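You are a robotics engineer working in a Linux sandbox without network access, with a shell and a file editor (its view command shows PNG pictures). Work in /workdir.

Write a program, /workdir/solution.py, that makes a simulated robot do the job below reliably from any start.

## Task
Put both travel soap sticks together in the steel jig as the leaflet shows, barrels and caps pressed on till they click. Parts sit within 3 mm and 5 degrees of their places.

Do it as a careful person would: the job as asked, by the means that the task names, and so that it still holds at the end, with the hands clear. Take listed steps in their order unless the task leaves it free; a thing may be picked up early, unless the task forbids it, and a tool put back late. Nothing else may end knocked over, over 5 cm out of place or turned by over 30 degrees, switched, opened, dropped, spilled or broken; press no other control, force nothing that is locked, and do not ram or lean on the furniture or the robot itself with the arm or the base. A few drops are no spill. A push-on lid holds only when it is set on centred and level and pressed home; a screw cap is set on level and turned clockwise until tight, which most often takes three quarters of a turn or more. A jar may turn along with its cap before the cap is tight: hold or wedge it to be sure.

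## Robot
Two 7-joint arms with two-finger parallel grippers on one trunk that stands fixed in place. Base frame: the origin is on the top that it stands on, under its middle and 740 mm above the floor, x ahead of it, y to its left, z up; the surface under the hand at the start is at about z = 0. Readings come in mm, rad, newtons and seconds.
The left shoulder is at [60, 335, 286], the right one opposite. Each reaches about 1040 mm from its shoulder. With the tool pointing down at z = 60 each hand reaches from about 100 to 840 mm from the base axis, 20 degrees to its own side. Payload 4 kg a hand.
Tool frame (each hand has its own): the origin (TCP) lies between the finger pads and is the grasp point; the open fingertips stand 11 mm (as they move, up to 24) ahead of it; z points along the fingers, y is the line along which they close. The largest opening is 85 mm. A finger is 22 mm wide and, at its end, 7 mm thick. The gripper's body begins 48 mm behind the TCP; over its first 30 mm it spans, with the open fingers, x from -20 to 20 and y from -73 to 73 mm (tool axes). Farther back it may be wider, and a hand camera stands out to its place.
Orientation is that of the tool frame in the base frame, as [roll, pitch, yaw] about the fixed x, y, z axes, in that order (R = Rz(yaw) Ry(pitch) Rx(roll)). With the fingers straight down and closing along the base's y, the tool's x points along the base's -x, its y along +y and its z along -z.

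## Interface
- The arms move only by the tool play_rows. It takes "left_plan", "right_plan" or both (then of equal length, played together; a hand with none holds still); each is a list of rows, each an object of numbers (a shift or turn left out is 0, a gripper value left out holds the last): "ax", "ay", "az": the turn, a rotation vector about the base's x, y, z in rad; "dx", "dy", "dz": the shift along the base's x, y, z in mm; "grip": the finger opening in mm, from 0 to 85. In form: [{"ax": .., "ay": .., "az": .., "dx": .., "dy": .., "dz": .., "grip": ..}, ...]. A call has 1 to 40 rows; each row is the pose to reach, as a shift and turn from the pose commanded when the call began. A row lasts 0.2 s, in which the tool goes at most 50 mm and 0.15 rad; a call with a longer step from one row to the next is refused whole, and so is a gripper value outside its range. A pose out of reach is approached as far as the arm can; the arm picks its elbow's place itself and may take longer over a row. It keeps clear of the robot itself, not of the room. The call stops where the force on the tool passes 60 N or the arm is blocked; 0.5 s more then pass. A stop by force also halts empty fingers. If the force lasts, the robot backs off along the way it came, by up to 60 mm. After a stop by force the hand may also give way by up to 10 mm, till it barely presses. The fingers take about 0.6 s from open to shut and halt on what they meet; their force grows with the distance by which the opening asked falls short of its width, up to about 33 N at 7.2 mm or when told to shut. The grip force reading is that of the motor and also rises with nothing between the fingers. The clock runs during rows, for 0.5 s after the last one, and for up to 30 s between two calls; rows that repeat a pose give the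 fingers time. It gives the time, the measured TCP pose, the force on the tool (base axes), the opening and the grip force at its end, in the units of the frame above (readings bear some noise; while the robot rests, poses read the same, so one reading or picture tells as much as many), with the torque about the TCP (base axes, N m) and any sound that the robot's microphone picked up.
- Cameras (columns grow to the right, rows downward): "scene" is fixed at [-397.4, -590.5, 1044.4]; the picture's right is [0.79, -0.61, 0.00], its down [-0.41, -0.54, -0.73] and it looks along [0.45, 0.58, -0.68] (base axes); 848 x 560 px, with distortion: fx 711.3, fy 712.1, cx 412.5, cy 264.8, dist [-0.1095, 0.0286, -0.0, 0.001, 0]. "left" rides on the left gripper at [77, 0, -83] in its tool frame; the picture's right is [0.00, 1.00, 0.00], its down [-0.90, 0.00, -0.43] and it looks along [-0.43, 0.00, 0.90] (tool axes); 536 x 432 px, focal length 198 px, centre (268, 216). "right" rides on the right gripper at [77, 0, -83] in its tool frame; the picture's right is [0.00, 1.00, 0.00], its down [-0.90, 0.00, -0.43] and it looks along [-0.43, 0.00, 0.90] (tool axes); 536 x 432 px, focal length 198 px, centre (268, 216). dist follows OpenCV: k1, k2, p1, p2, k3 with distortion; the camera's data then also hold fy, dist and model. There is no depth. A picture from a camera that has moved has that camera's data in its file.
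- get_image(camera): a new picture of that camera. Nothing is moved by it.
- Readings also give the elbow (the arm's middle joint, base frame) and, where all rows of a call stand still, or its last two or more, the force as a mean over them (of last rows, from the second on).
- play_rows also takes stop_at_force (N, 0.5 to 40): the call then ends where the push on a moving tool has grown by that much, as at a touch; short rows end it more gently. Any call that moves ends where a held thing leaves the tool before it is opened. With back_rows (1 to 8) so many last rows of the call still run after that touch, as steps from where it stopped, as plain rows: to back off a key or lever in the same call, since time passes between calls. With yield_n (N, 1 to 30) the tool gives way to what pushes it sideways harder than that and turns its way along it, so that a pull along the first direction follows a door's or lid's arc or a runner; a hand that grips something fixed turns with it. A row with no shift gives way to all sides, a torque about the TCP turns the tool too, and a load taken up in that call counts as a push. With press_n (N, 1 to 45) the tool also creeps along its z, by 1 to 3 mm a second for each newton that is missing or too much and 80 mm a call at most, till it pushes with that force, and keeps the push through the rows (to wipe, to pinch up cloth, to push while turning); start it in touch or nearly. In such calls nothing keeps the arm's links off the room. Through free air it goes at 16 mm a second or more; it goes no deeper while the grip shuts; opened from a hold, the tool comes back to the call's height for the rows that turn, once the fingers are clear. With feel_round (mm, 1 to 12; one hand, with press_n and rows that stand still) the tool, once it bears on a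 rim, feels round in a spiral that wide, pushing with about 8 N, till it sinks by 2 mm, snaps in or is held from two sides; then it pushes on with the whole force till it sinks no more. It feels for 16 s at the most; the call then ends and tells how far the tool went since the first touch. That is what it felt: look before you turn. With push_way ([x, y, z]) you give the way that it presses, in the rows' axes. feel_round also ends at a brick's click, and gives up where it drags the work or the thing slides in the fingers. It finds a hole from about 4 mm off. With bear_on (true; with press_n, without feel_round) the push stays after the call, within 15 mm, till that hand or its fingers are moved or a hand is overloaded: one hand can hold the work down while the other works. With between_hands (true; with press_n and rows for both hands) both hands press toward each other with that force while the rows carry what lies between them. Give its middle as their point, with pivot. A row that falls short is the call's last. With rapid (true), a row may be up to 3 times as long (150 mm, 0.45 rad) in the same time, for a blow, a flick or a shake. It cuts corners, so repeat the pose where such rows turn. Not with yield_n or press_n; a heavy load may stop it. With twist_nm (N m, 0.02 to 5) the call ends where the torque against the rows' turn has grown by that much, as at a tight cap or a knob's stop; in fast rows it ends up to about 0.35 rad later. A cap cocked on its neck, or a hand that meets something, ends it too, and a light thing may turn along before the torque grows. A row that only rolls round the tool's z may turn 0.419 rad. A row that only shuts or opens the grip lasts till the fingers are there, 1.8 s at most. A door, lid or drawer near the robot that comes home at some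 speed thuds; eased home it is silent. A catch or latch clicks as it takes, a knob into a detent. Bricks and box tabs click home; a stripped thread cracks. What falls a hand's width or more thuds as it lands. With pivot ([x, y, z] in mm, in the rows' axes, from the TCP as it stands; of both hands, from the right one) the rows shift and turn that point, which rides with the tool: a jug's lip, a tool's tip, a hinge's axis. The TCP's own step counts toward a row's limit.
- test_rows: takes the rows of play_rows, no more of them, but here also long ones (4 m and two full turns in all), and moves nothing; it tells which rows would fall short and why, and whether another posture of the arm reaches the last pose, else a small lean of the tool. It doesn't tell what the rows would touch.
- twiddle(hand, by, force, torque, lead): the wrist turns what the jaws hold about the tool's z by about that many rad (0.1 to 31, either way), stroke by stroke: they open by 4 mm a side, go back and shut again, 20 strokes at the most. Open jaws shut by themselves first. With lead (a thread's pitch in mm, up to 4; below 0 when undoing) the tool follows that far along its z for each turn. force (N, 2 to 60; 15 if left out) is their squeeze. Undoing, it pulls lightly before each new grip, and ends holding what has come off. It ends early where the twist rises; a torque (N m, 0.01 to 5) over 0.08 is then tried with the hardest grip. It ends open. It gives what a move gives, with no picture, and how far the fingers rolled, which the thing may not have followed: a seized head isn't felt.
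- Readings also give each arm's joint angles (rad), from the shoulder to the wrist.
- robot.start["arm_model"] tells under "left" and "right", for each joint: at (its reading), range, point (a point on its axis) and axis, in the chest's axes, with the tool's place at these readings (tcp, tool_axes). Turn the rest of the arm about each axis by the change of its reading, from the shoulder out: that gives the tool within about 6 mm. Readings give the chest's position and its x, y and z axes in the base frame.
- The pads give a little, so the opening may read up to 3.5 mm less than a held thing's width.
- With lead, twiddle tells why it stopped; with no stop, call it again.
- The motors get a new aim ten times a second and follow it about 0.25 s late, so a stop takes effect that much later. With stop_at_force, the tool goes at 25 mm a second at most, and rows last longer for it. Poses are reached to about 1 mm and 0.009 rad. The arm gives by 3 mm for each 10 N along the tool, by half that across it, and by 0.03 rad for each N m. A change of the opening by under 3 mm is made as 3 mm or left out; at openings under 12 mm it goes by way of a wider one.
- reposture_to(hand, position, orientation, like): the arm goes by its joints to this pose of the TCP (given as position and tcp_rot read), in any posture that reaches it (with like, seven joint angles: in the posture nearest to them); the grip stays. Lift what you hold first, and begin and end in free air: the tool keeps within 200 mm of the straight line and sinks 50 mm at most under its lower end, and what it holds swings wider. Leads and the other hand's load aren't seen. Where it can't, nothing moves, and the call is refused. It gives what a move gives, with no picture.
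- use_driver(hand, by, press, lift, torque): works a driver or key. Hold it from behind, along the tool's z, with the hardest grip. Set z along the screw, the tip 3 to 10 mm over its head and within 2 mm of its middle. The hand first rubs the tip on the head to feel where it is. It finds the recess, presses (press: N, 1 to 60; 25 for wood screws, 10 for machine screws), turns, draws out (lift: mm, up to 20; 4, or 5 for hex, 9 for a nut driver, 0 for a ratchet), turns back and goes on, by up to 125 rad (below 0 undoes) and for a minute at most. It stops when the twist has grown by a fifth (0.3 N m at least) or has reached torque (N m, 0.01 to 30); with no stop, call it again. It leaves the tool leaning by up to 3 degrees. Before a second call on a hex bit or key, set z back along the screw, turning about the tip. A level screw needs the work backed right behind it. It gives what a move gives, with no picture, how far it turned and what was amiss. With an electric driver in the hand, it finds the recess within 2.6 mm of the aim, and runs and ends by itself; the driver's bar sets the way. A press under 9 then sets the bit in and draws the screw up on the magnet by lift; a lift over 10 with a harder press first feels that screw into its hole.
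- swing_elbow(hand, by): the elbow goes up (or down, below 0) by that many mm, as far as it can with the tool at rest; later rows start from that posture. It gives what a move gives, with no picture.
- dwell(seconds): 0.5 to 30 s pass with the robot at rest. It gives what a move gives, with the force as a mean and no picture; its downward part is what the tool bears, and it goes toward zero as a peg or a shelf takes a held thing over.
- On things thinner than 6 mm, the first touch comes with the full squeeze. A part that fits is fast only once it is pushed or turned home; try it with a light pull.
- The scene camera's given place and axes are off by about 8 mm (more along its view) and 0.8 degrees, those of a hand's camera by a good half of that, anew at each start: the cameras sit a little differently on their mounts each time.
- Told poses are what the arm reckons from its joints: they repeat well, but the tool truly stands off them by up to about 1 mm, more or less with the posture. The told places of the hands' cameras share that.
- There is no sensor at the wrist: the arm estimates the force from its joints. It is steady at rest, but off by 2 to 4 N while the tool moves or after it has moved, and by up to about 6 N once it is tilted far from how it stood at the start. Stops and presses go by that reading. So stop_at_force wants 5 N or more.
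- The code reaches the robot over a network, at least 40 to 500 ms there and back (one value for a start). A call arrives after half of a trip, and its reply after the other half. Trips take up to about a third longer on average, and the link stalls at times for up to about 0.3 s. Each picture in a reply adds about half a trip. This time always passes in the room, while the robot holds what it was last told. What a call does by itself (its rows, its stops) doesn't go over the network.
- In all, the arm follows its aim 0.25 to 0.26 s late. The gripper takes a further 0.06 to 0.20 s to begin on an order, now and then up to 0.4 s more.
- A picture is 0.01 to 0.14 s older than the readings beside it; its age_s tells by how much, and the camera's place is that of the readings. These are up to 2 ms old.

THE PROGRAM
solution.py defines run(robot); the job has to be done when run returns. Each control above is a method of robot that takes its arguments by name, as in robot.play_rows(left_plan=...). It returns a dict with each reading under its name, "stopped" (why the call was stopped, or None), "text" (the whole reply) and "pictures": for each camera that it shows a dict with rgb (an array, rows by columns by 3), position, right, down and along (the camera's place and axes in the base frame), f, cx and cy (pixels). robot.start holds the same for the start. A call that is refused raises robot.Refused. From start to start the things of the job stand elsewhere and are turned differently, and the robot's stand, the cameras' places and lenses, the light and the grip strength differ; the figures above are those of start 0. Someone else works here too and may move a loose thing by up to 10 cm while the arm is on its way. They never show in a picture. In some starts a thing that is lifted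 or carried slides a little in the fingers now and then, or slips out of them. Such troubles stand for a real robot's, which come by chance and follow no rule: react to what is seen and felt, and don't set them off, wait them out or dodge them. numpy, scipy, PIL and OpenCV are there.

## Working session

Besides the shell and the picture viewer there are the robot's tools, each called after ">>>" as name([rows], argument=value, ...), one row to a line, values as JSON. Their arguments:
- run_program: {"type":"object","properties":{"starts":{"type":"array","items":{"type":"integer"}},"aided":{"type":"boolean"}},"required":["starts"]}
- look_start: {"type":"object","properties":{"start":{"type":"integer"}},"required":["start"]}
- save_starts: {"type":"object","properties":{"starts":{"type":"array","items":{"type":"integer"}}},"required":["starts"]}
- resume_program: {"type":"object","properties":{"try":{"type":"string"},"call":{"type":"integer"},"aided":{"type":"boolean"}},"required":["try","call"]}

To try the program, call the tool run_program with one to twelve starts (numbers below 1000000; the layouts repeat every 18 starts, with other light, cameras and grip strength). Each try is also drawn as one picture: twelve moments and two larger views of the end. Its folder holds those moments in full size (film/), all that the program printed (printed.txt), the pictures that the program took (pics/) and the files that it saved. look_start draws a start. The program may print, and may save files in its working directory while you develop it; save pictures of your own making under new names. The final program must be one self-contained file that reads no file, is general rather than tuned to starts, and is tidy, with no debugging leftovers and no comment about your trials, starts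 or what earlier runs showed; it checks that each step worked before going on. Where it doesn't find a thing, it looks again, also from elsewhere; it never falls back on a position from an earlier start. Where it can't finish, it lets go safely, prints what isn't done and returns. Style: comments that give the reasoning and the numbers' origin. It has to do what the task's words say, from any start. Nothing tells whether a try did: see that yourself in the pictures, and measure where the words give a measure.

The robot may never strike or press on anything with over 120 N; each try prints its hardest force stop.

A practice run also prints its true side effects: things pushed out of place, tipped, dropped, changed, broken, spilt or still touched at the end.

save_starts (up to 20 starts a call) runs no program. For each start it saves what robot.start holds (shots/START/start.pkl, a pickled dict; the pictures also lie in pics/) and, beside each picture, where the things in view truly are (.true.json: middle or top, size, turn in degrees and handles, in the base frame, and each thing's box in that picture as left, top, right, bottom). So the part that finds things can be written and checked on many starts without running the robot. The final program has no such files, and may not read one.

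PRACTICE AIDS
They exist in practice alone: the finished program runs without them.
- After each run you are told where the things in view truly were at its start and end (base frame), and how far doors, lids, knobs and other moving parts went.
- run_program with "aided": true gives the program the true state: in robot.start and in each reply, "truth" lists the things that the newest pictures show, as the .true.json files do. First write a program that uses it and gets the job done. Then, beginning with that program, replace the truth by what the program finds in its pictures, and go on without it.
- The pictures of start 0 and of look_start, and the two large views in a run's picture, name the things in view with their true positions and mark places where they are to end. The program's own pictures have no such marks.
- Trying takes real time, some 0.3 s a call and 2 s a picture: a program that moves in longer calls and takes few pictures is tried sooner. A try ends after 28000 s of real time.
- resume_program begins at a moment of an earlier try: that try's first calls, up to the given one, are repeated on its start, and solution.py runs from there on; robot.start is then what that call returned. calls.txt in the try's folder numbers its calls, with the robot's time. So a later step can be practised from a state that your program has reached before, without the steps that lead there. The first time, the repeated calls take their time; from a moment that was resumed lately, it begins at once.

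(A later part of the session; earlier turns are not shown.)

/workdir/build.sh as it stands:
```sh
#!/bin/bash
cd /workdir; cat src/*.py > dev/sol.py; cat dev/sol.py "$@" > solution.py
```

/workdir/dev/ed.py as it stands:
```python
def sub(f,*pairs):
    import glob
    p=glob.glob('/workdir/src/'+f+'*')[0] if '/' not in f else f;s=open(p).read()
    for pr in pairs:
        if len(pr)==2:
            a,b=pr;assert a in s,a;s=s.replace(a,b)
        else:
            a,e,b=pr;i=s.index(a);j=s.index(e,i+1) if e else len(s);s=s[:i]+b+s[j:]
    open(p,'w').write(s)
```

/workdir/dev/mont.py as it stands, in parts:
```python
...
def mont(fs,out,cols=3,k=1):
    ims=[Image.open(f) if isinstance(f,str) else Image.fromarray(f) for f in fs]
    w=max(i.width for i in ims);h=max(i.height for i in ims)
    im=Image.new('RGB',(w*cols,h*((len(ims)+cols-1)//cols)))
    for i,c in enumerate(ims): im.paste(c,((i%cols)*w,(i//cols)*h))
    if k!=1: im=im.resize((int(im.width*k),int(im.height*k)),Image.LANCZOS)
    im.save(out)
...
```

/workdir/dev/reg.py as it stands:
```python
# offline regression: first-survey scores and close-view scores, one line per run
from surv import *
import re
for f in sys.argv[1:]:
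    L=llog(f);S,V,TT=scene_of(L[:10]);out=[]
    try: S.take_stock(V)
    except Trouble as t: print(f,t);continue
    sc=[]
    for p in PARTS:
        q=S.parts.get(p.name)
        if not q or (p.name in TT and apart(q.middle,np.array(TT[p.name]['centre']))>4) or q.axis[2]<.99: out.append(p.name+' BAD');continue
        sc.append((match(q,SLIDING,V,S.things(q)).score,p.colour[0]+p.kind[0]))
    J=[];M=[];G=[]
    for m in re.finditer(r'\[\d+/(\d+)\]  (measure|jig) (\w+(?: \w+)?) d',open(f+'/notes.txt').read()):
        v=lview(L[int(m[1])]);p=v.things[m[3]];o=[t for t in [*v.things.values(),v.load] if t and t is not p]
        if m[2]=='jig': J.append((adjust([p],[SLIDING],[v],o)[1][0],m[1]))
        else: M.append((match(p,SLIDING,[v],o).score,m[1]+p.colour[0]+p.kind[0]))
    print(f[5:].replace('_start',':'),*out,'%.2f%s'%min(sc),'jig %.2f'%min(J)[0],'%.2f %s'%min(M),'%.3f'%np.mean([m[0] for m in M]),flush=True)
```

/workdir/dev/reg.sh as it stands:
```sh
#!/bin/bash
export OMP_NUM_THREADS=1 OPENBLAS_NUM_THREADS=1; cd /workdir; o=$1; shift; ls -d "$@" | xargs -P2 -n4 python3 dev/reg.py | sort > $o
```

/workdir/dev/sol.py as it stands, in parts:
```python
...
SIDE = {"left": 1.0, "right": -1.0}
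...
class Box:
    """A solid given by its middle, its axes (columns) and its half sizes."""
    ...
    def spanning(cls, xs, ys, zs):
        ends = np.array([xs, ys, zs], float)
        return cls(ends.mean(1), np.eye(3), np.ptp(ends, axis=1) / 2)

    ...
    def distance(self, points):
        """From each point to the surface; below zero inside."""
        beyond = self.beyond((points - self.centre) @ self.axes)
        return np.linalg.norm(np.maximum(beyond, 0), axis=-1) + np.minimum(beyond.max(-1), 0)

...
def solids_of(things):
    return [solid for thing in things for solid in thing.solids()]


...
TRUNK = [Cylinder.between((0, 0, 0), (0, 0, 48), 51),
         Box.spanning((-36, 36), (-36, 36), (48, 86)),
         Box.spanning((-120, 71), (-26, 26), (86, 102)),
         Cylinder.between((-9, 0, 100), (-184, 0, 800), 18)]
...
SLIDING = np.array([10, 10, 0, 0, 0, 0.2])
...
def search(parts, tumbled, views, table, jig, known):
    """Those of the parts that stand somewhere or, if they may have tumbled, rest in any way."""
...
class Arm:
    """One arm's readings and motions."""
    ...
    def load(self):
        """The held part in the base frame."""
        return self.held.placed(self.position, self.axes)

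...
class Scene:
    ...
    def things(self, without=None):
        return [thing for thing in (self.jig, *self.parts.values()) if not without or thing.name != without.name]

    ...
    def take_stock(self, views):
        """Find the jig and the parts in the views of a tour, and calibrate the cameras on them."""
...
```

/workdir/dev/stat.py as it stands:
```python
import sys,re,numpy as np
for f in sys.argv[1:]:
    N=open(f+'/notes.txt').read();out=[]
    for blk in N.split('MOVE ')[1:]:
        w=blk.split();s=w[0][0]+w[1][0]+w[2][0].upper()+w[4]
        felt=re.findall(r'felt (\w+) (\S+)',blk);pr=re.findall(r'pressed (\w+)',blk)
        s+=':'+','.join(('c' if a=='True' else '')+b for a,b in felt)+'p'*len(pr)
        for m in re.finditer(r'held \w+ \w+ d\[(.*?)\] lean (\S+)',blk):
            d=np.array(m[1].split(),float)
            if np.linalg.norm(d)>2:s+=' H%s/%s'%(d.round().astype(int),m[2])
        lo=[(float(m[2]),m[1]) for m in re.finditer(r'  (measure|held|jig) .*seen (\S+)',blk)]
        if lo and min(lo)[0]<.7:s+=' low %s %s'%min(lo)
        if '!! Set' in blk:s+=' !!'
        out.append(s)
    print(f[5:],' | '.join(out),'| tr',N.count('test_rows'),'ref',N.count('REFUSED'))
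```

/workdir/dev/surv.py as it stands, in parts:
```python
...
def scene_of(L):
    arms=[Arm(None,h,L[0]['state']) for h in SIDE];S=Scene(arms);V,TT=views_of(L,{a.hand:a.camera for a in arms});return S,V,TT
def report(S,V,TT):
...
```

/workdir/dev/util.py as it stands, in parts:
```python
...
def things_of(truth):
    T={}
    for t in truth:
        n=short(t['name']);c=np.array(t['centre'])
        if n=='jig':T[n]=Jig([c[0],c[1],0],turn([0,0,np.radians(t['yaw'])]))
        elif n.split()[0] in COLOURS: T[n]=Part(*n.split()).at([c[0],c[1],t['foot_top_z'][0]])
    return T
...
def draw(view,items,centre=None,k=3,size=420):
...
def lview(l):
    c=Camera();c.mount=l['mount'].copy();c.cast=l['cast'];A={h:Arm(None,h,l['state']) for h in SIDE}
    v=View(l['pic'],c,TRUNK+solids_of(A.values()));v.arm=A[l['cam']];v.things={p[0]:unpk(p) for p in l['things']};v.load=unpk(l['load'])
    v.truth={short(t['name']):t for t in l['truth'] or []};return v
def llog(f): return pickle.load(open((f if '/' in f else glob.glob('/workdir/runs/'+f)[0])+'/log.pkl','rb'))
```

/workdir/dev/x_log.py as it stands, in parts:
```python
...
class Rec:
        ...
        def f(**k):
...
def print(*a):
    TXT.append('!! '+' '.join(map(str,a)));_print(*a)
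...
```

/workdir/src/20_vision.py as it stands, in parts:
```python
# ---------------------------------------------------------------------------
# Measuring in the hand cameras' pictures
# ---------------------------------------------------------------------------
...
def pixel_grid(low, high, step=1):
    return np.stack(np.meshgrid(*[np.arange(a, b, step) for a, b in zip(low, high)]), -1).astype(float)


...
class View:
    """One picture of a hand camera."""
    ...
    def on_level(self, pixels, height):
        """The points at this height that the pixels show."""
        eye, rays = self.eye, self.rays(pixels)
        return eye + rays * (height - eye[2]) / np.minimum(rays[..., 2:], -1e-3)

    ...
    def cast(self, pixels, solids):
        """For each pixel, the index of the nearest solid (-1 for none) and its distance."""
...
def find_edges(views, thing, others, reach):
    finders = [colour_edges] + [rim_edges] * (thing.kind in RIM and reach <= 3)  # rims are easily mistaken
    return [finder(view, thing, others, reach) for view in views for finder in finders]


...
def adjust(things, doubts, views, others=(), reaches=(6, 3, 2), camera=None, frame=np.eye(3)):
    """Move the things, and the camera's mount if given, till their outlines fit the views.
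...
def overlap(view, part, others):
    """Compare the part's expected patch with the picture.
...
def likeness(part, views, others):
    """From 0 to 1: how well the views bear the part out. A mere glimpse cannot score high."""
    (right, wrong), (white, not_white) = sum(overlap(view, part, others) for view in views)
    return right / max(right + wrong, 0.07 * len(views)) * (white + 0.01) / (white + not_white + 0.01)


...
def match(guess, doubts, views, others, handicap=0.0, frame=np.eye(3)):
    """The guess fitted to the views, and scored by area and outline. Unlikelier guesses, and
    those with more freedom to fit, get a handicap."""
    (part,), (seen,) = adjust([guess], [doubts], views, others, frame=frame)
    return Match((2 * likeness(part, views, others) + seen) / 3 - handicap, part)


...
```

>>> save_starts(starts=[1080,1081,1082,1083,1084,1085,1086,1087,1088,1089,1090,1091,1092,1093,1094,1095,1096,1097,1098,1099])

```text
shots/1080: start.pkl, pics/000_scene.true.json, pics/000_right.true.json, pics/000_left.true.json
shots/1081: start.pkl, pics/000_scene.true.json, pics/000_right.true.json, pics/000_left.true.json
shots/1082: start.pkl, pics/000_scene.true.json, pics/000_right.true.json, pics/000_left.true.json
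shots/1083: start.pkl, pics/000_scene.true.json, pics/000_right.true.json, pics/000_left.true.json
shots/1084: start.pkl, pics/000_scene.true.json, pics/000_right.true.json, pics/000_left.true.json
shots/1085: start.pkl, pics/000_scene.true.json, pics/000_right.true.json, pics/000_left.true.json
shots/1086: start.pkl, pics/000_scene.true.json, pics/000_right.true.json, pics/000_left.true.json
shots/1087: start.pkl, pics/000_scene.true.json, pics/000_right.true.json, pics/000_left.true.json
shots/1088: start.pkl, pics/000_scene.true.json, pics/000_right.true.json, pics/000_left.true.json
shots/1089: start.pkl, pics/000_scene.true.json, pics/000_right.true.json, pics/000_left.true.json
shots/1090: start.pkl, pics/000_scene.true.json, pics/000_right.true.json, pics/000_left.true.json
shots/1091: start.pkl, pics/000_scene.true.json, pics/000_right.true.json, pics/000_left.true.json
shots/1092: start.pkl, pics/000_scene.true.json, pics/000_right.true.json, pics/000_left.true.json
shots/1093: start.pkl, pics/000_scene.true.json, pics/000_right.true.json, pics/000_left.true.json
shots/1094: start.pkl, pics/000_scene.true.json, pics/000_right.true.json, pics/000_left.true.json
shots/1095: start.pkl, pics/000_scene.true.json, pics/000_right.true.json, pics/000_left.true.json
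shots/1096: start.pkl, pics/000_scene.true.json, pics/000_right.true.json, pics/000_left.true.json
shots/1097: start.pkl, pics/000_scene.true.json, pics/000_right.true.json, pics/000_left.true.json
shots/1098: start.pkl, pics/000_scene.true.json, pics/000_right.true.json, pics/000_left.true.json
shots/1099: start.pkl, pics/000_scene.true.json, pics/000_right.true.json, pics/000_left.true.json
```

>>> save_starts(starts=[1100,1101,1102,1103,1104,1105,1106,1107,1108,1109,1110,1111,1112,1113,1114,1115,1116,1117,1118,1119])

```text
shots/1100: start.pkl, pics/000_scene.true.json, pics/000_right.true.json, pics/000_left.true.json
shots/1101: start.pkl, pics/000_scene.true.json, pics/000_right.true.json, pics/000_left.true.json
shots/1102: start.pkl, pics/000_scene.true.json, pics/000_right.true.json, pics/000_left.true.json
shots/1103: start.pkl, pics/000_scene.true.json, pics/000_right.true.json, pics/000_left.true.json
shots/1104: start.pkl, pics/000_scene.true.json, pics/000_right.true.json, pics/000_left.true.json
shots/1105: start.pkl, pics/000_scene.true.json, pics/000_right.true.json, pics/000_left.true.json
shots/1106: start.pkl, pics/000_scene.true.json, pics/000_right.true.json, pics/000_left.true.json
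shots/1107: start.pkl, pics/000_scene.true.json, pics/000_right.true.json, pics/000_left.true.json
shots/1108: start.pkl, pics/000_scene.true.json, pics/000_right.true.json, pics/000_left.true.json
shots/1109: start.pkl, pics/000_scene.true.json, pics/000_right.true.json, pics/000_left.true.json
shots/1110: start.pkl, pics/000_scene.true.json, pics/000_right.true.json, pics/000_left.true.json
shots/1111: start.pkl, pics/000_scene.true.json, pics/000_right.true.json, pics/000_left.true.json
shots/1112: start.pkl, pics/000_scene.true.json, pics/000_right.true.json, pics/000_left.true.json
shots/1113: start.pkl, pics/000_scene.true.json, pics/000_right.true.json, pics/000_left.true.json
shots/1114: start.pkl, pics/000_scene.true.json, pics/000_right.true.json, pics/000_left.true.json
shots/1115: start.pkl, pics/000_scene.true.json, pics/000_right.true.json, pics/000_left.true.json
shots/1116: start.pkl, pics/000_scene.true.json, pics/000_right.true.json, pics/000_left.true.json
shots/1117: start.pkl, pics/000_scene.true.json, pics/000_right.true.json, pics/000_left.true.json
shots/1118: start.pkl, pics/000_scene.true.json, pics/000_right.true.json, pics/000_left.true.json
shots/1119: start.pkl, pics/000_scene.true.json, pics/000_right.true.json, pics/000_left.true.json
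```

```bash
cd /workdir && export OMP_NUM_THREADS=1 OPENBLAS_NUM_THREADS=1 && cat > dev/sv.py <<'EOF'
# RUN name first last : shows one part in all views of a survey (calibrated offline)
from surv import *
ims=[]
for a in sys.argv[1:]:
    r,n,*k=a.split(':');n=n.replace('_',' ')
    L=llog(r);S,V,TT=scene_of(L[:10]);S.take_stock(V);print(report(S,V,TT))
    p=S.parts.get(n) or things_of(TT.values())[n];o=S.things(p);print(p.middle,TT.get(n,{}).get('centre'))
    for v in V:
        ov=overlap(v,p,o)
        if ov.sum()>0:
            print(ov.ravel(),end=' ');ims.append(draw(v,[(e,p) for e in find_edges([v],p,o,3)],p.middle,5,200))
    print(match(p,SLIDING,V,o).score,likeness(p,V,o))
mont(ims,'v.png',6)
EOF
python3 dev/sv.py 019_start45:purple_barrel 017_start23:purple_barrel 017_start31:purple_barrel
cat > dev/cams.py <<'EOF'
from util import *
import os
R=[]
for d in sorted(glob.glob('/workdir/shots/*')):
    s=pickle.load(open(d+'/start.pkl','rb'))
    for h in SIDE:
        im=s['pictures'][h]['rgb'].astype(np.float32)
        A={k:Arm(None,k,s) for k in SIDE};v=View(s['pictures'][h],type('C',(),dict(mount=np.zeros(7),cast=np.zeros(2)))(),TRUNK+solids_of(A.values()))
        px=pixel_grid((0,0),v.size,4);P=v.on_level(px,0)
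        ok=(Box.spanning((0,520),(-600,600),(-1,1)).distance(P)<0)&(v.cast(px,v.screens)[0]<0)
        if ok.sum()<100: continue
        c=np.median(im[::4,::4][ok],0);lg=np.log(c+8);g=im.mean(2)
        nz=np.median(np.abs(g-cv2.GaussianBlur(g,(0,0),1.5))[::4,::4][ok])/c.mean()
        gr=np.hypot(*np.gradient(g));g2=np.hypot(*np.gradient(cv2.GaussianBlur(g,(0,0),2)));k=g2>np.percentile(g2,99)
        R.append((int(os.path.basename(d)),h,c.mean(),lg[0]-lg[2]-.41,(2*lg[1]-lg[0]-lg[2])/2,nz*100,np.percentile(gr[k]/g2[k],90),im[::2,::2].astype('u1')))
ims=[]
for k,n in enumerate(('bright','warm','green','noise','sharp'),2):
    Q=sorted(R,key=lambda r:r[k]);f=lambda Z:' '.join('%d%s=%.2f'%(r[0],r[1][0],r[k]) for r in Z)
    print(n,f(Q[:4]),'... %.2f ...'%Q[len(Q)//2][k],f(Q[-4:]))
    for r in Q[:1]+Q[-1:]:
        im=r[-1].copy();cv2.putText(im,'%s %d'%(n,r[0]),(0,20),0,.6,(255,255,0),2);ims.append(im)
mont(ims,'m0.png',4)
EOF
python3 dev/cams.py
```

```text
jig 1.3 -0.1 | gf 0.2 0.89/0.89 | pf 0.9 0.91/0.82 | gb 0.4 0.82/0.71 | purple barrel MISSING | gs 0.2 0.91/0.97 | ps 1.8 0.88/0.93 | gc 1.2 0.87/0.87 | pc 1.3 0.90/0.83
[241. 234.  30.] [241.0, 234.0, 30.0]
[0.   0.02 0.   0.  ] [0.16 0.32 2.   0.  ] [0.44 0.13 1.76 0.  ] [0.   0.33 2.   0.  ] [0.87 0.16 2.   0.  ] [0.61 0.29 1.88 0.  ] [0.84 0.23 2.   0.  ] [0.   0.   0.13 0.  ] 0.6366846457276 0.6633141338038161
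jig 1.4 -0.1 | gf 1.0 0.87/0.76 | pf 1.1 0.90/0.79 | gb 1.4 0.70/0.65 | pb 1.1 0.64/0.67 | gs 0.8 0.89/0.89 | ps 1.0 0.88/0.81 | gc 1.3 0.89/0.87 | pc 1.8 0.90/0.60
[232.78 -34.71  30.  ] [232.0, -34.0, 30.0]
[0.14 0.06 0.62 0.03] [0.54 0.33 1.93 0.07] [0.   0.   1.85 0.15] [0.42 0.39 1.91 0.09] [0.82 0.26 1.99 0.01] [0.3  0.05 0.23 0.  ] [0.27 0.25 2.   0.  ] [0.29 0.14 2.   0.  ] [0.03 0.38 2.   0.  ] [0.81 0.08 2.   0.  ] 0.673897968817645 0.6384209610662257
jig 0.2 -0.1 | gf 1.2 0.90/0.72 | pf 1.6 0.91/0.79 | gb 2.5 0.69/0.91 | pb 0.6 0.72/0.60 | gs 0.1 0.85/0.77 | ps 0.6 0.85/0.87 | gc 1.1 0.90/0.89 | pc 1.3 0.90/0.77
[ 368.95 -102.44   30.  ] [369.0, -103.0, 30.0]
[0.02 0.03 0.17 0.  ] [0.71 0.31 1.85 0.15] [0.5  0.37 1.74 0.26] [0.8  0.34 1.77 0.13] [0.86 0.09 1.99 0.01] [0.44 0.1  2.   0.  ] [0.64 0.17 2.   0.  ] [0.74 0.13 2.   0.  ] 0.6797330281852253 0.7234349709278178
bright 1107l=59.67 1022l=64.33 1095r=70.00 0l=74.00 ... 102.67 ... 1012l=170.33 1097l=172.67 1048r=179.00 1092l=214.33
warm 1092l=-0.36 1005l=-0.31 1086r=-0.24 1085r=-0.23 ... 0.05 ... 1114l=0.22 1022r=0.23 1018l=0.25 1022l=0.28
green 1024r=-0.03 5003l=-0.02 1024l=-0.02 1089l=-0.02 ... 0.02 ... 1012l=0.06 1067l=0.07 1019r=0.07 1012r=0.07
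noise 1100r=0.34 1048r=0.35 1105r=0.39 1105l=0.41 ... 0.89 ... 1009r=1.94 1016l=1.95 1037l=1.95 1071l=2.16
sharp 1035r=2.04 1011l=2.05 1040r=2.11 1113r=2.12 ... 3.14 ... 15l=4.62 1004r=4.65 1102r=4.65 41l=4.81
```

View /workdir/v.png

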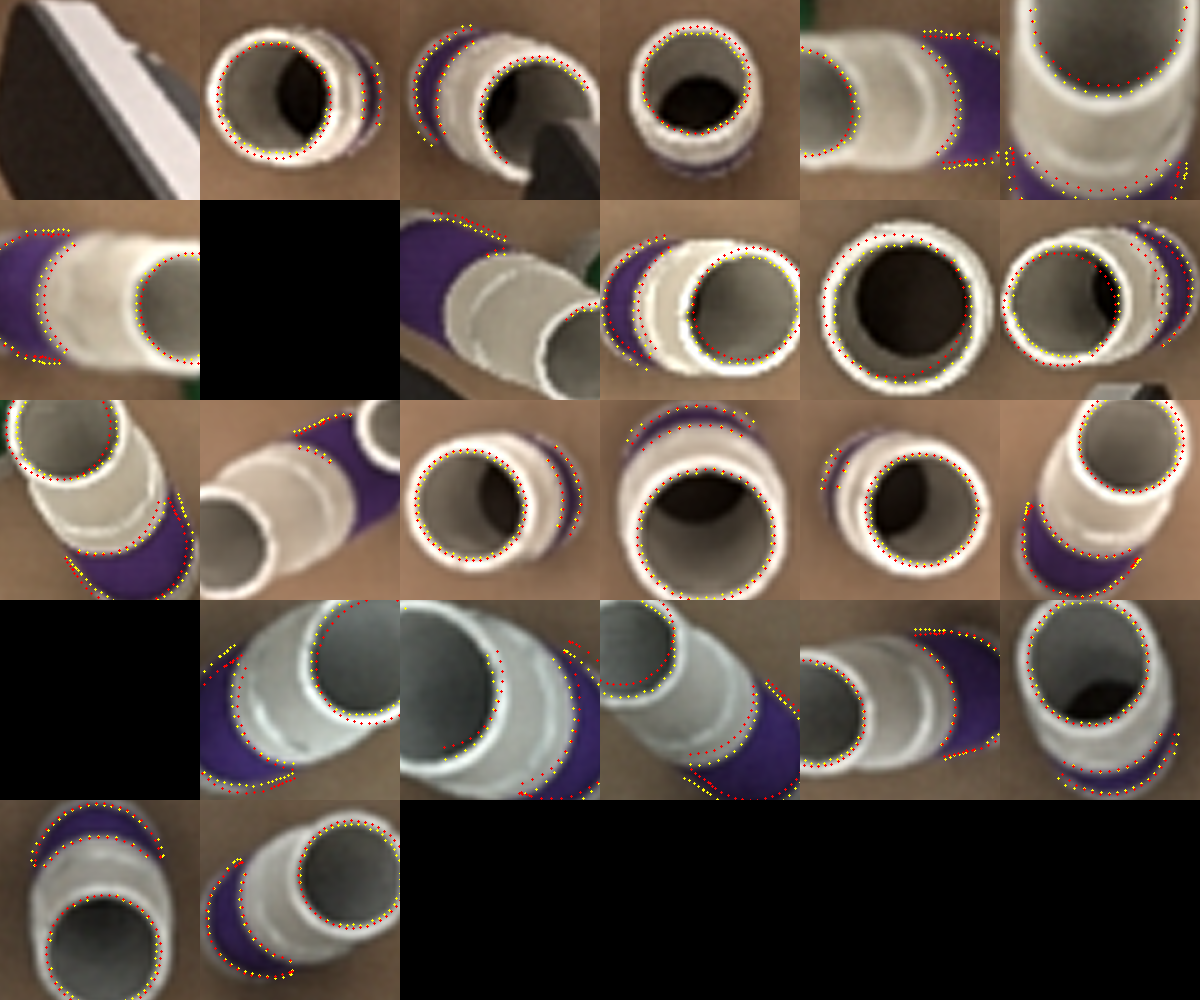

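View /workdir/m0.png

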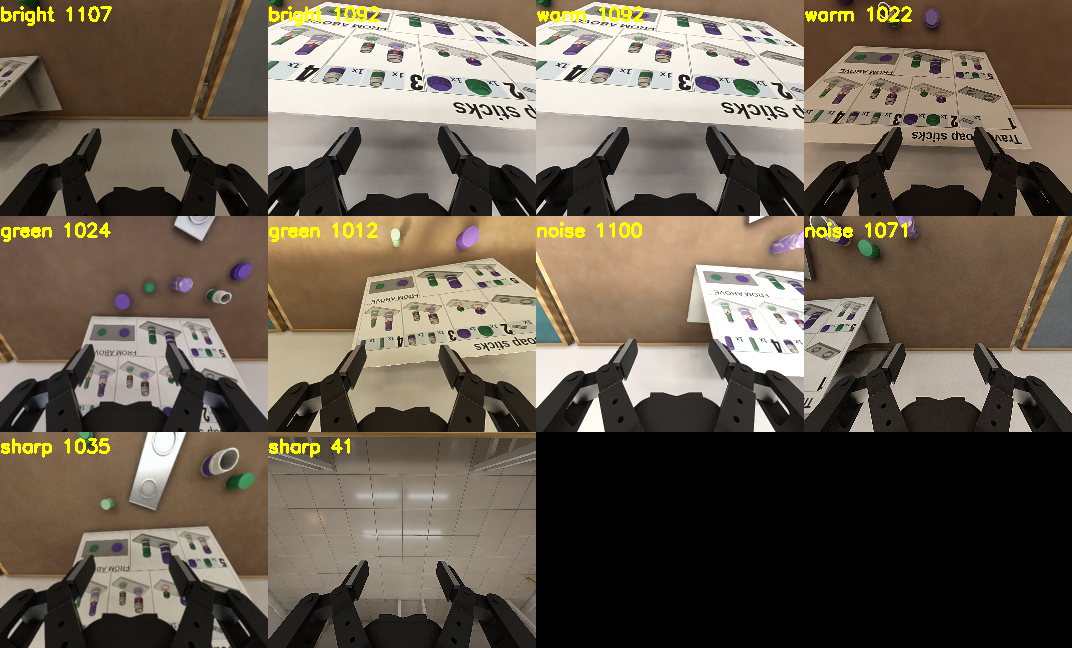

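```bash
cd /workdir && export OMP_NUM_THREADS=1 OPENBLAS_NUM_THREADS=1 && cat > /tmp/e.py <<'EOF'
import sys;sys.path.insert(0,'dev')
from ed import sub
sub('20',('''    return np.sum(areas & clear, axis=(2, 3)) / max(coloured.sum(), white.sum() / 2, 1)
''','''    # Seen nearly end on, a label is a blurred sliver, which should count for little.
    return np.sum(areas & clear, axis=(2, 3)) * coloured.sum() / max(coloured.sum(), white.sum() / 2, 1) ** 2
'''))
sub('60',('''            found += search(missing, tumbled, views, self.table, jig, found)
        for camera, own in by_camera.items():
            (jig, *found), _ = adjust([jig, *found], [SLIDING] * (1 + len(found)), own, (), (3, 2), camera)
''','''            found += search(missing, tumbled, views, self.table, jig, found)
            for camera, own in by_camera.items():
                (jig, *found), _ = adjust([jig, *found], [SLIDING] * (1 + len(found)), own, (), (3, 2), camera)
'''))
sub('70',('''[0].sum() < 0.2:''','''[0].sum() < 0.1:'''))
EOF
python3 /tmp/e.py; ./build.sh dev/x_log.py; dev/reg.sh /tmp/r2.txt runs/01[789]*; cut -d' ' -f1,2,5- /tmp/r2.txt | paste - - -
```

```text
017:21 0.82gb 0.81 79pb 0.924	017:22 0.78pb 0.81 21gb 0.913	017:23 0.71pb 0.81 39ps 0.930
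017:31 0.69pb 0.79 39ps 0.916	017:32 0.76gb 0.85 16pf 0.914	017:33 0.81pb 0.66 23gf 0.911
017:38 0.81gb 0.81 16pf 0.939	018:22 0.79pb 0.77 34gs 0.914	018:24 0.78pb 0.81 34gs 0.925
018:25 0.79pb 0.81 25pb 0.900	018:27 0.88gf 0.80 34gs 0.922	018:28 0.71gb 0.66 86pb 0.904
018:29 0.84gb 0.80 39ps 0.921	018:30 0.85gf 0.78 46gs 0.921	018:34 0.84pb 0.67 63ps 0.922
019:35 0.80pb 0.82 35ps 0.915	019:36 0.80gb 0.87 46gs 0.934	019:37 0.84pb 0.77 54gb 0.936
019:39 0.82gb 0.80 26pb 0.919	019:40 0.85gb 0.76 34gs 0.922	019:41 0.83pb 0.83 14gf 0.927
019:42 0.75pb 0.83 31pf 0.926	019:43 0.81pb 0.80 34gs 0.917	019:44 0.72gb 0.79 65ps 0.917
019:45 0.70pb 0.75 38pb 0.898	019:46 0.77pb 0.77 25pb 0.917	019:47 0.82gb 0.80 39ps 0.916
```

>>> run_program(starts=[1107,1022,1012,1097,1048,1086,1024,1019,1071,1035,1011,1102], aided=true)

```text
start 1107: the program ran to its end; ended at 572 s after 294 calls; force stops 0; side effects: none; picture: runs/026_start1107/film.png
truly, at the start (base frame, mm): steel jig middle [244.0, 88.0, 10.0], turned -17.0 degrees; purple case foot middle [31.0, 163.0, 12.0], turned 82.0 degrees; purple soap stick middle [232.0, 428.0, 35.0], turned -124.0 degrees; green case foot middle [184.0, -78.0, 12.0], turned -166.0 degrees; green soap stick middle [331.0, -36.0, 35.0], turned -80.0 degrees; purple case barrel middle [241.0, 234.0, 30.0], turned -121.0 degrees; purple case cap middle [26.0, -122.0, 20.0], turned 169.0 degrees; green case barrel middle [98.0, -43.0, 30.0], turned 48.0 degrees; green case cap middle [277.0, 311.0, 20.0], turned -28.0 degrees; soap stick leaflet middle [514.0, 76.0, 133.0], turned -87.0 degrees
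truly, at the end (base frame, mm): steel jig middle [244.0, 88.0, 10.0], turned -17.0 degrees; purple case foot middle [195.0, 103.0, 26.0], turned 79.0 degrees; green case foot middle [294.0, 73.0, 26.0], turned -166.0 degrees; purple case barrel middle [195.0, 103.0, 61.0], turned -120.0 degrees; purple case cap middle [195.0, 103.0, 93.0], turned 169.0 degrees; green case barrel middle [294.0, 73.0, 61.0], turned 49.0 degrees; green case cap middle [294.0, 73.0, 93.0], turned -29.0 degrees
Setback: the purple foot slipped out of the fingers.
Both soap sticks are put together; barrels and caps clicked home.

start 1022: the program ran to its end; ended at 546 s after 240 calls; force stops 0; side effects: none; picture: runs/026_start1022/film.png
truly, at the start (base frame, mm): steel jig middle [61.0, -180.0, 10.0], turned -178.0 degrees; purple case foot middle [357.0, -38.0, 12.0], turned -146.0 degrees; purple soap stick middle [6.0, 174.0, 35.0], turned -42.0 degrees; green case foot middle [208.0, -105.0, 12.0], turned -64.0 degrees; green soap stick middle [129.0, -260.0, 35.0], turned 159.0 degrees; purple case barrel middle [285.0, -196.0, 30.0], turned -174.0 degrees; purple case cap middle [300.0, -277.0, 20.0], turned 28.0 degrees; green case barrel middle [355.0, -150.0, 30.0], turned 114.0 degrees; green case cap middle [213.0, 252.0, 20.0], turned 129.0 degrees; soap stick leaflet middle [527.0, -81.0, 133.0], turned -92.0 degrees
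truly, at the end (base frame, mm): steel jig middle [61.0, -180.0, 10.0], turned -178.0 degrees; purple case foot middle [112.0, -178.0, 26.0], turned -147.0 degrees; green case foot middle [10.0, -182.0, 26.0], turned -110.0 degrees; purple case barrel middle [112.0, -178.0, 61.0], turned -148.0 degrees; purple case cap middle [112.0, -178.0, 93.0], turned 58.0 degrees; green case barrel middle [10.0, -182.0, 61.0], turned 86.0 degrees; green case cap middle [10.0, -182.0, 93.0], turned -171.0 degrees
Both soap sticks are put together; barrels and caps clicked home.

start 1012: the program ran to its end; ended at 482 s after 241 calls; force stops 0; side effects: none; picture: runs/026_start1012/film.png
truly, at the start (base frame, mm): steel jig middle [198.0, -50.0, 10.0], turned -90.0 degrees; purple case foot middle [76.0, -117.0, 12.0], turned -100.0 degrees; purple soap stick middle [79.0, 162.0, 35.0], turned 63.0 degrees; green case foot middle [111.0, -19.0, 12.0], turned 123.0 degrees; green soap stick middle [323.0, -238.0, 35.0], turned -72.0 degrees; purple case barrel middle [122.0, -235.0, 30.0], turned 93.0 degrees; purple case cap middle [320.0, -32.0, 20.0], turned -178.0 degrees; green case barrel middle [71.0, 55.0, 30.0], turned -93.0 degrees; green case cap middle [233.0, 143.0, 20.0], turned 165.0 degrees; soap stick leaflet middle [489.0, -123.0, 133.0], turned -82.0 degrees
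truly, at the end (base frame, mm): steel jig middle [198.0, -50.0, 10.0], turned -90.0 degrees; purple case foot middle [198.0, 2.0, 26.0], turned -101.0 degrees; green case foot middle [198.0, -102.0, 26.0], turned 123.0 degrees; purple case barrel middle [198.0, 1.0, 61.0], turned 92.0 degrees; purple case cap middle [198.0, 1.0, 93.0], turned -178.0 degrees; green case barrel middle [198.0, -102.0, 61.0], turned -94.0 degrees; green case cap middle [198.0, -102.0, 93.0], turned 165.0 degrees
Both soap sticks are put together; barrels and caps clicked home.

start 1097: the program ran to its end; ended at 505 s after 237 calls; force stops 0; side effects: none; picture: runs/026_start1097/film.png
truly, at the start (base frame, mm): steel jig middle [328.0, -58.0, 10.0], turned -91.0 degrees; purple case foot middle [51.0, 123.0, 12.0], turned 75.0 degrees; purple soap stick middle [88.0, 250.0, 35.0], turned 82.0 degrees; green case foot middle [226.0, -18.0, 12.0], turned -56.0 degrees; green soap stick middle [182.0, 51.0, 35.0], turned 51.0 degrees; purple case barrel middle [208.0, 119.0, 30.0], turned -1.0 degrees; purple case cap middle [124.0, -164.0, 20.0], turned 149.0 degrees; green case barrel middle [151.0, -62.0, 30.0], turned -65.0 degrees; green case cap middle [239.0, 286.0, 20.0], turned 146.0 degrees; soap stick leaflet middle [498.0, 6.0, 133.0], turned -94.0 degrees
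truly, at the end (base frame, mm): steel jig middle [328.0, -58.0, 10.0], turned -91.0 degrees; purple case foot middle [330.0, -7.0, 26.0], turned 77.0 degrees; green case foot middle [327.0, -110.0, 26.0], turned -55.0 degrees; purple case barrel middle [330.0, -7.0, 61.0], turned 0.0 degrees; purple case cap middle [330.0, -7.0, 93.0], turned 149.0 degrees; green case barrel middle [327.0, -110.0, 61.0], turned -63.0 degrees; green case cap middle [327.0, -110.0, 93.0], turned 150.0 degrees
Both soap sticks are put together; barrels and caps clicked home.

start 1048: the program ran to its end; ended at 527 s after 237 calls; force stops 0; side effects: none; picture: runs/026_start1048/film.png
truly, at the start (base frame, mm): steel jig middle [198.0, -50.0, 10.0], turned -90.0 degrees; purple case foot middle [76.0, -117.0, 12.0], turned -100.0 degrees; purple soap stick middle [78.0, 162.0, 35.0], turned 63.0 degrees; green case foot middle [111.0, -19.0, 12.0], turned 123.0 degrees; green soap stick middle [323.0, -238.0, 35.0], turned -72.0 degrees; purple case barrel middle [122.0, -235.0, 30.0], turned 93.0 degrees; purple case cap middle [320.0, -31.0, 20.0], turned -178.0 degrees; green case barrel middle [71.0, 55.0, 30.0], turned -93.0 degrees; green case cap middle [233.0, 143.0, 20.0], turned 165.0 degrees; soap stick leaflet middle [489.0, -122.0, 133.0], turned -82.0 degrees
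truly, at the end (base frame, mm): steel jig middle [198.0, -50.0, 10.0], turned -90.0 degrees; purple case foot middle [199.0, 2.0, 26.0], turned -101.0 degrees; green case foot middle [197.0, -102.0, 26.0], turned 126.0 degrees; purple case barrel middle [199.0, 2.0, 61.0], turned 92.0 degrees; purple case cap middle [199.0, 2.0, 93.0], turned -178.0 degrees; green case barrel middle [198.0, -102.0, 61.0], turned -94.0 degrees; green case cap middle [198.0, -102.0, 93.0], turned 165.0 degrees
Both soap sticks are put together; barrels and caps clicked home.

start 1086: the program ran to its end; ended at 578 s after 248 calls; force stops 0; side effects: none; picture: runs/026_start1086/film.png
truly, at the start (base frame, mm): steel jig middle [205.0, -38.0, 10.0], turned 39.0 degrees; purple case foot middle [125.0, -254.0, 12.0], turned 2.0 degrees; purple soap stick middle [229.0, -174.0, 35.0], turned -71.0 degrees; green case foot middle [143.0, 269.0, 12.0], turned 171.0 degrees; green soap stick middle [111.0, 132.0, 35.0], turned -156.0 degrees; purple case barrel middle [59.0, 226.0, 30.0], turned -146.0 degrees; purple case cap middle [288.0, 133.0, 20.0], turned -72.0 degrees; green case barrel middle [271.0, -254.0, 30.0], turned -70.0 degrees
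truly, at the end (base frame, mm): steel jig middle [205.0, -38.0, 10.0], turned 39.0 degrees; purple case foot middle [164.0, -71.0, 26.0], turned 3.0 degrees; green case foot middle [246.0, -6.0, 26.0], turned 174.0 degrees; purple case barrel middle [164.0, -71.0, 61.0], turned -102.0 degrees; purple case cap middle [164.0, -71.0, 93.0], turned -71.0 degrees; green case barrel middle [246.0, -6.0, 61.0], turned -68.0 degrees; green case cap middle [246.0, -6.0, 93.0], turned -118.0 degrees
Both soap sticks are put together; barrels and caps clicked home.

start 1024: the program ran to its end; ended at 578 s after 268 calls; force stops 0; side effects: none; picture: runs/026_start1024/film.png
truly, at the start (base frame, mm): steel jig middle [106.0, 185.0, 10.0], turned 157.0 degrees; purple case foot middle [285.0, 320.0, 12.0], turned 54.0 degrees; purple soap stick middle [317.0, 139.0, 35.0], turned 86.0 degrees; green case foot middle [326.0, 56.0, 12.0], turned -106.0 degrees; green soap stick middle [74.0, -27.0, 35.0], turned 10.0 degrees; purple case barrel middle [131.0, -80.0, 30.0], turned 164.0 degrees; purple case cap middle [364.0, -26.0, 20.0], turned -16.0 degrees; green case barrel middle [352.0, 261.0, 30.0], turned 170.0 degrees; green case cap middle [246.0, 435.0, 20.0], turned -156.0 degrees; soap stick leaflet middle [524.0, 66.0, 133.0], turned -92.0 degrees
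truly, at the end (base frame, mm): steel jig middle [106.0, 185.0, 10.0], turned 157.0 degrees; purple case foot middle [154.0, 166.0, 26.0], turned 51.0 degrees; purple soap stick middle [154.0, 167.0, 72.0], turned 86.0 degrees; green case foot middle [58.0, 204.0, 26.0], turned 18.0 degrees; purple case barrel middle [154.0, 166.0, 61.0], turned 165.0 degrees; purple case cap middle [154.0, 166.0, 93.0], turned -17.0 degrees; green case barrel middle [58.0, 204.0, 61.0], turned -174.0 degrees; green case cap middle [58.0, 204.0, 93.0], turned 99.0 degrees
Both soap sticks are put together; barrels and caps clicked home.

start 1019: the program ran to its end; ended at 1112 s after 483 calls; force stops 0; side effects: none; picture: runs/026_start1019/film.png
truly, at the start (base frame, mm): steel jig middle [215.0, -92.0, 10.0], turned -89.0 degrees; purple case foot middle [103.0, 50.0, 12.0], turned -2.0 degrees; purple soap stick middle [217.0, 162.0, 35.0], turned 91.0 degrees; green case foot middle [233.0, -386.0, 12.0], turned 28.0 degrees; green soap stick middle [202.0, -280.0, 35.0], turned 39.0 degrees; purple case barrel middle [31.0, -101.0, 30.0], turned 166.0 degrees; purple case cap middle [99.0, -192.0, 20.0], turned -105.0 degrees; green case barrel middle [331.0, -135.0, 30.0], turned -111.0 degrees; green case cap middle [189.0, 57.0, 20.0], turned 89.0 degrees; soap stick leaflet middle [525.0, -91.0, 133.0], turned -88.0 degrees
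truly, at the end (base frame, mm): steel jig middle [215.0, -92.0, 10.0], turned -89.0 degrees; purple case foot middle [214.0, -41.0, 26.0], turned -2.0 degrees; purple soap stick middle [217.0, 162.0, 35.0], turned 91.0 degrees; green case foot middle [216.0, -144.0, 26.0], turned 48.0 degrees; green soap stick middle [202.0, -280.0, 35.0], turned 39.0 degrees; purple case barrel middle [149.0, -57.0, 36.0], turned 164.0 degrees; purple case cap middle [99.0, -192.0, 20.0], turned -105.0 degrees; green case barrel middle [216.0, -145.0, 61.0], turned -108.0 degrees; green case cap middle [189.0, 57.0, 20.0], turned 89.0 degrees
Setback: the green foot slipped out of the fingers.
Setback: the purple barrel slipped out of the fingers.
Setback: the purple barrel was not found.
Setback: the purple barrel was not found.
Setback: the purple barrel was not found.
Setback: the purple barrel was not found.
Setback: the purple barrel was not found.
Setback: the purple barrel was not found.
Not done: these parts are not fitted: purple barrel, green stick, purple stick, green cap, purple cap.

start 1071: the program ran to its end; ended at 601 s after 289 calls; force stops 0; side effects: none; picture: runs/026_start1071/film.png
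truly, at the start (base frame, mm): steel jig middle [244.0, 88.0, 10.0], turned -17.0 degrees; purple case foot middle [31.0, 163.0, 12.0], turned 82.0 degrees; purple soap stick middle [232.0, 428.0, 35.0], turned -124.0 degrees; green case foot middle [184.0, -78.0, 12.0], turned -166.0 degrees; green soap stick middle [331.0, -36.0, 35.0], turned -80.0 degrees; purple case barrel middle [241.0, 234.0, 30.0], turned -121.0 degrees; purple case cap middle [26.0, -122.0, 20.0], turned 169.0 degrees; green case barrel middle [98.0, -43.0, 30.0], turned 48.0 degrees; green case cap middle [277.0, 311.0, 20.0], turned -28.0 degrees; soap stick leaflet middle [514.0, 76.0, 133.0], turned -87.0 degrees
truly, at the end (base frame, mm): steel jig middle [244.0, 88.0, 10.0], turned -17.0 degrees; purple case foot middle [195.0, 103.0, 26.0], turned 80.0 degrees; green case foot middle [294.0, 73.0, 26.0], turned -119.0 degrees; purple case barrel middle [195.0, 103.0, 61.0], turned -122.0 degrees; purple case cap middle [195.0, 103.0, 93.0], turned 166.0 degrees; green case barrel middle [294.0, 73.0, 61.0], turned 48.0 degrees; green case cap middle [294.0, 73.0, 93.0], turned -29.0 degrees
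Setback: the green foot is no longer where it was.
Both soap sticks are put together; barrels and caps clicked home.

start 1035: the program ran to its end; ended at 757 s after 365 calls; force stops 0; side effects: none; picture: runs/026_start1035/film.png
truly, at the start (base frame, mm): steel jig middle [244.0, 88.0, 10.0], turned -17.0 degrees; purple case foot middle [31.0, 163.0, 12.0], turned 82.0 degrees; purple soap stick middle [232.0, 428.0, 35.0], turned -124.0 degrees; green case foot middle [184.0, -78.0, 12.0], turned -166.0 degrees; green soap stick middle [331.0, -36.0, 35.0], turned -80.0 degrees; purple case barrel middle [241.0, 234.0, 30.0], turned -121.0 degrees; purple case cap middle [26.0, -122.0, 20.0], turned 169.0 degrees; green case barrel middle [98.0, -43.0, 30.0], turned 48.0 degrees; green case cap middle [277.0, 311.0, 20.0], turned -28.0 degrees; soap stick leaflet middle [514.0, 76.0, 133.0], turned -87.0 degrees
truly, at the end (base frame, mm): steel jig middle [244.0, 88.0, 10.0], turned -17.0 degrees; purple case foot middle [195.0, 103.0, 26.0], turned 81.0 degrees; green case foot middle [294.0, 73.0, 26.0], turned -171.0 degrees; purple case barrel middle [195.0, 103.0, 61.0], turned -72.0 degrees; purple case cap middle [195.0, 103.0, 93.0], turned 168.0 degrees; green case barrel middle [294.0, 73.0, 61.0], turned 49.0 degrees; green case cap middle [294.0, 73.0, 93.0], turned -29.0 degrees
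Setback: the green foot is no longer where it was.
Setback: the purple barrel slipped out of the fingers.
Both soap sticks are put together; barrels and caps clicked home.

start 1011: the program ran to its end; ended at 559 s after 245 calls; force stops 0; side effects: none; picture: runs/026_start1011/film.png
truly, at the start (base frame, mm): steel jig middle [244.0, -38.0, 10.0], turned 29.0 degrees; purple case foot middle [40.0, 110.0, 12.0], turned -84.0 degrees; purple soap stick middle [74.0, 224.0, 35.0], turned 109.0 degrees; green case foot middle [255.0, -350.0, 12.0], turned 139.0 degrees; green soap stick middle [103.0, -113.0, 35.0], turned -90.0 degrees; purple case barrel middle [260.0, -178.0, 30.0], turned 79.0 degrees; purple case cap middle [53.0, -177.0, 20.0], turned 27.0 degrees; green case barrel middle [314.0, 263.0, 30.0], turned -6.0 degrees; green case cap middle [83.0, -14.0, 20.0], turned -165.0 degrees; soap stick leaflet middle [479.0, -104.0, 133.0], turned -92.0 degrees
truly, at the end (base frame, mm): steel jig middle [244.0, -38.0, 10.0], turned 29.0 degrees; purple case foot middle [199.0, -63.0, 26.0], turned -81.0 degrees; green case foot middle [290.0, -13.0, 26.0], turned 139.0 degrees; purple case barrel middle [199.0, -63.0, 61.0], turned 80.0 degrees; purple case cap middle [199.0, -63.0, 93.0], turned 27.0 degrees; green case barrel middle [290.0, -13.0, 61.0], turned -7.0 degrees; green case cap middle [290.0, -13.0, 93.0], turned -165.0 degrees
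Both soap sticks are put together; barrels and caps clicked home.

start 1102: the program ran to its end; ended at 621 s after 289 calls; force stops 0; side effects: none; picture: runs/026_start1102/film.png
truly, at the start (base frame, mm): steel jig middle [198.0, -50.0, 10.0], turned -90.0 degrees; purple case foot middle [76.0, -117.0, 12.0], turned -100.0 degrees; purple soap stick middle [79.0, 162.0, 35.0], turned 63.0 degrees; green case foot middle [111.0, -19.0, 12.0], turned 123.0 degrees; green soap stick middle [323.0, -238.0, 35.0], turned -72.0 degrees; purple case barrel middle [122.0, -235.0, 30.0], turned 93.0 degrees; purple case cap middle [320.0, -32.0, 20.0], turned -178.0 degrees; green case barrel middle [71.0, 55.0, 30.0], turned -93.0 degrees; green case cap middle [233.0, 143.0, 20.0], turned 165.0 degrees; soap stick leaflet middle [489.0, -123.0, 133.0], turned -82.0 degrees
truly, at the end (base frame, mm): steel jig middle [198.0, -50.0, 10.0], turned -90.0 degrees; purple case foot middle [198.0, 3.0, 26.0], turned -99.0 degrees; green case foot middle [197.0, -102.0, 26.0], turned 123.0 degrees; purple case barrel middle [198.0, 3.0, 61.0], turned 92.0 degrees; purple case cap middle [198.0, 2.0, 93.0], turned -170.0 degrees; green case barrel middle [197.0, -102.0, 61.0], turned -93.0 degrees; green case cap middle [197.0, -102.0, 93.0], turned 156.0 degrees
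Setback: the purple cap slipped out of the fingers.
Both soap sticks are put together; barrels and caps clicked home.
```

```bash
cd /workdir && export OMP_NUM_THREADS=1 OPENBLAS_NUM_THREADS=1 && python3 dev/stat.py runs/026*; grep -v test_rows runs/026_start1019/notes.txt | grep -A7 'MOVE purple barrel' | cut -c1-160; cat > /tmp/a.py <<'EOF'
import sys;sys.path.insert(0,'/workdir/dev')
from util import *
L=llog('026_start1019')
ims=[]
for l in L[-16:]:
    v=lview(l);T=v.truth.get('purple barrel')
    if T: ims.append(draw(v,[],np.array(T['centre']),3,250));TT=T
print(TT,len(L))
mont(ims[:10],'v.png',5)
EOF
python3 /tmp/a.py
```

```text
026_start1011 gfL10:-0.1 | pfR0:0.9 | gbR0:3.8p | pbL0:2.9p | gsL0:-0.4 | psR-20:-0.2 | gcL-20:c-0.4 | pcL0:17.0,1.1p H[2 1 0]/5.2 | tr 0 ref 0
026_start1012 gfL-10:0.1 | pfL0:-0.1 | gbR-10:2.9p | pbL-10:3.3p | gsL0:-0.9 | psR0:-0.0 | gcR0:1.0p | pcL0:c1.5 | tr 0 ref 0
026_start1019 gfL10: !! | gfL10:-0.1 | pfR-10:-0.1 | gbL0:4.1p | pbL0: !! | tr 0 ref 0
026_start1022 gfL0:0.2 | pfL0:0.3 | gbL0:2.5p | pbL0:7.0p H[0 0 3]/0.0 | gsL-20:-0.6 | psR-10:-0.2 | gcL-20:c-0.3 | pcL0:c-0.1 | tr 0 ref 0
026_start1024 gfR-10:0.1 | pfR0:-0.0 | gbR-10:4.1pp H[-2  1 -1]/1.0 | pbR0:3.5p H[ 1 -2 -2]/0.6 | gsL-25: | gsR-10:-0.4 | psR0:-0.5 | gcL-20:c0.2 | pcR0:0.8p | tr 0 ref 0
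026_start1035 gfL0: !! | gfL0:0.2 | pfR0:0.0 | gbL-10:2.6p | pbR0: !! | pbR65: H[ 0  2 -2]/0.1 low 0.67 held | pbL0:3.8p | gsR0:-0.3 H[ 0  0 -3]/0.1 | psL-10:-0.4 | gcR0:c0.3 | pcL0:0.7p | tr 0 ref 0
026_start1048 gfL-10:-0.1 | pfL0:0.3 | gbR-10:2.9p | pbL-10:3.3p | gsL0:-0.5 low 0.68 measure | psR0:0.0 | gcR0:c-0.1 | pcL0:c0.1 | tr 0 ref 0
026_start1071 gfL0: !! | gfR0:1.5 | pfR0:-0.2 | gbL-10:3.9p | pbR0:3.6p | gsR0:-0.4 | psL-10:-0.6 | gcR0:c0.3 | pcL0:1.1p | tr 0 ref 0
026_start1086 gfR-10:-0.1 | pfL-20:0.0 H[ 0 -2 -3]/0.2 | gbL0:3.3p | pbR-10:3.5p | gsR0:-0.4 | psL0:0.1 | gcL-10:16.4,1.1p | pcL0:0.9p | tr 0 ref 0
026_start1097 gfL0:0.0 | pfR0:0.1 | gbL0:3.0p | pbR0:3.8p | gsR0:-0.1 | psR-30:-0.1 | gcR0:c0.9 H[0 0 6]/0.2 | pcL0:c0.2 | tr 0 ref 0
026_start1102 gfL-10:0.2 | pfL0:0.2 | gbR-10:4.0p | pbL-10:5.3p | gsL0:-0.4 | psR0:-0.3 | gcR0:c-0.2 | pcL0: !! | pcL0:c-0.1 | tr 0 ref 0
026_start1107 gfL0:0.3 | pfR0: !! | pfR0:0.1 | gbL-10:2.7p | pbR0:3.4p | gsR0:-0.4 | psL-10:-0.5 | gcR0:c0.2 | pcL0:1.7p | tr 0 ref 0
[172/36]MOVE purple barrel left tilt 0 pick -90 place -90 goal [214.1 -40.9  31. ] [0. 0. 1.]
[176/37]  measure purple barrel d[-1.5 -0.8  0. ] lean 0.0 seen 0.94 err[-1.2 -1.1  0. ] tilt 0
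[178/38]  measure purple barrel d[0.  0.2 0. ] lean 0.0 seen 0.91 err[-1.2 -0.8  0. ] tilt 0
[179/38]  width 43.5
  #182 play_rows stopped in row 10 (left hand): the held thing left the tool; the commanded pose is now the measured one []
!! Setback: the purple barrel slipped out of the fingers.
!! Setback: the purple barrel was not found.
!! Setback: the purple barrel was not found.
{'name': 'purple case barrel', 'centre': [149.0, -57.0, 36.0], 'size': [45.0, 45.0, 60.0], 'yaw': 164.0, 'tilt': 25, 'foot_top_z': [-2.0, 75.0]} 129
```

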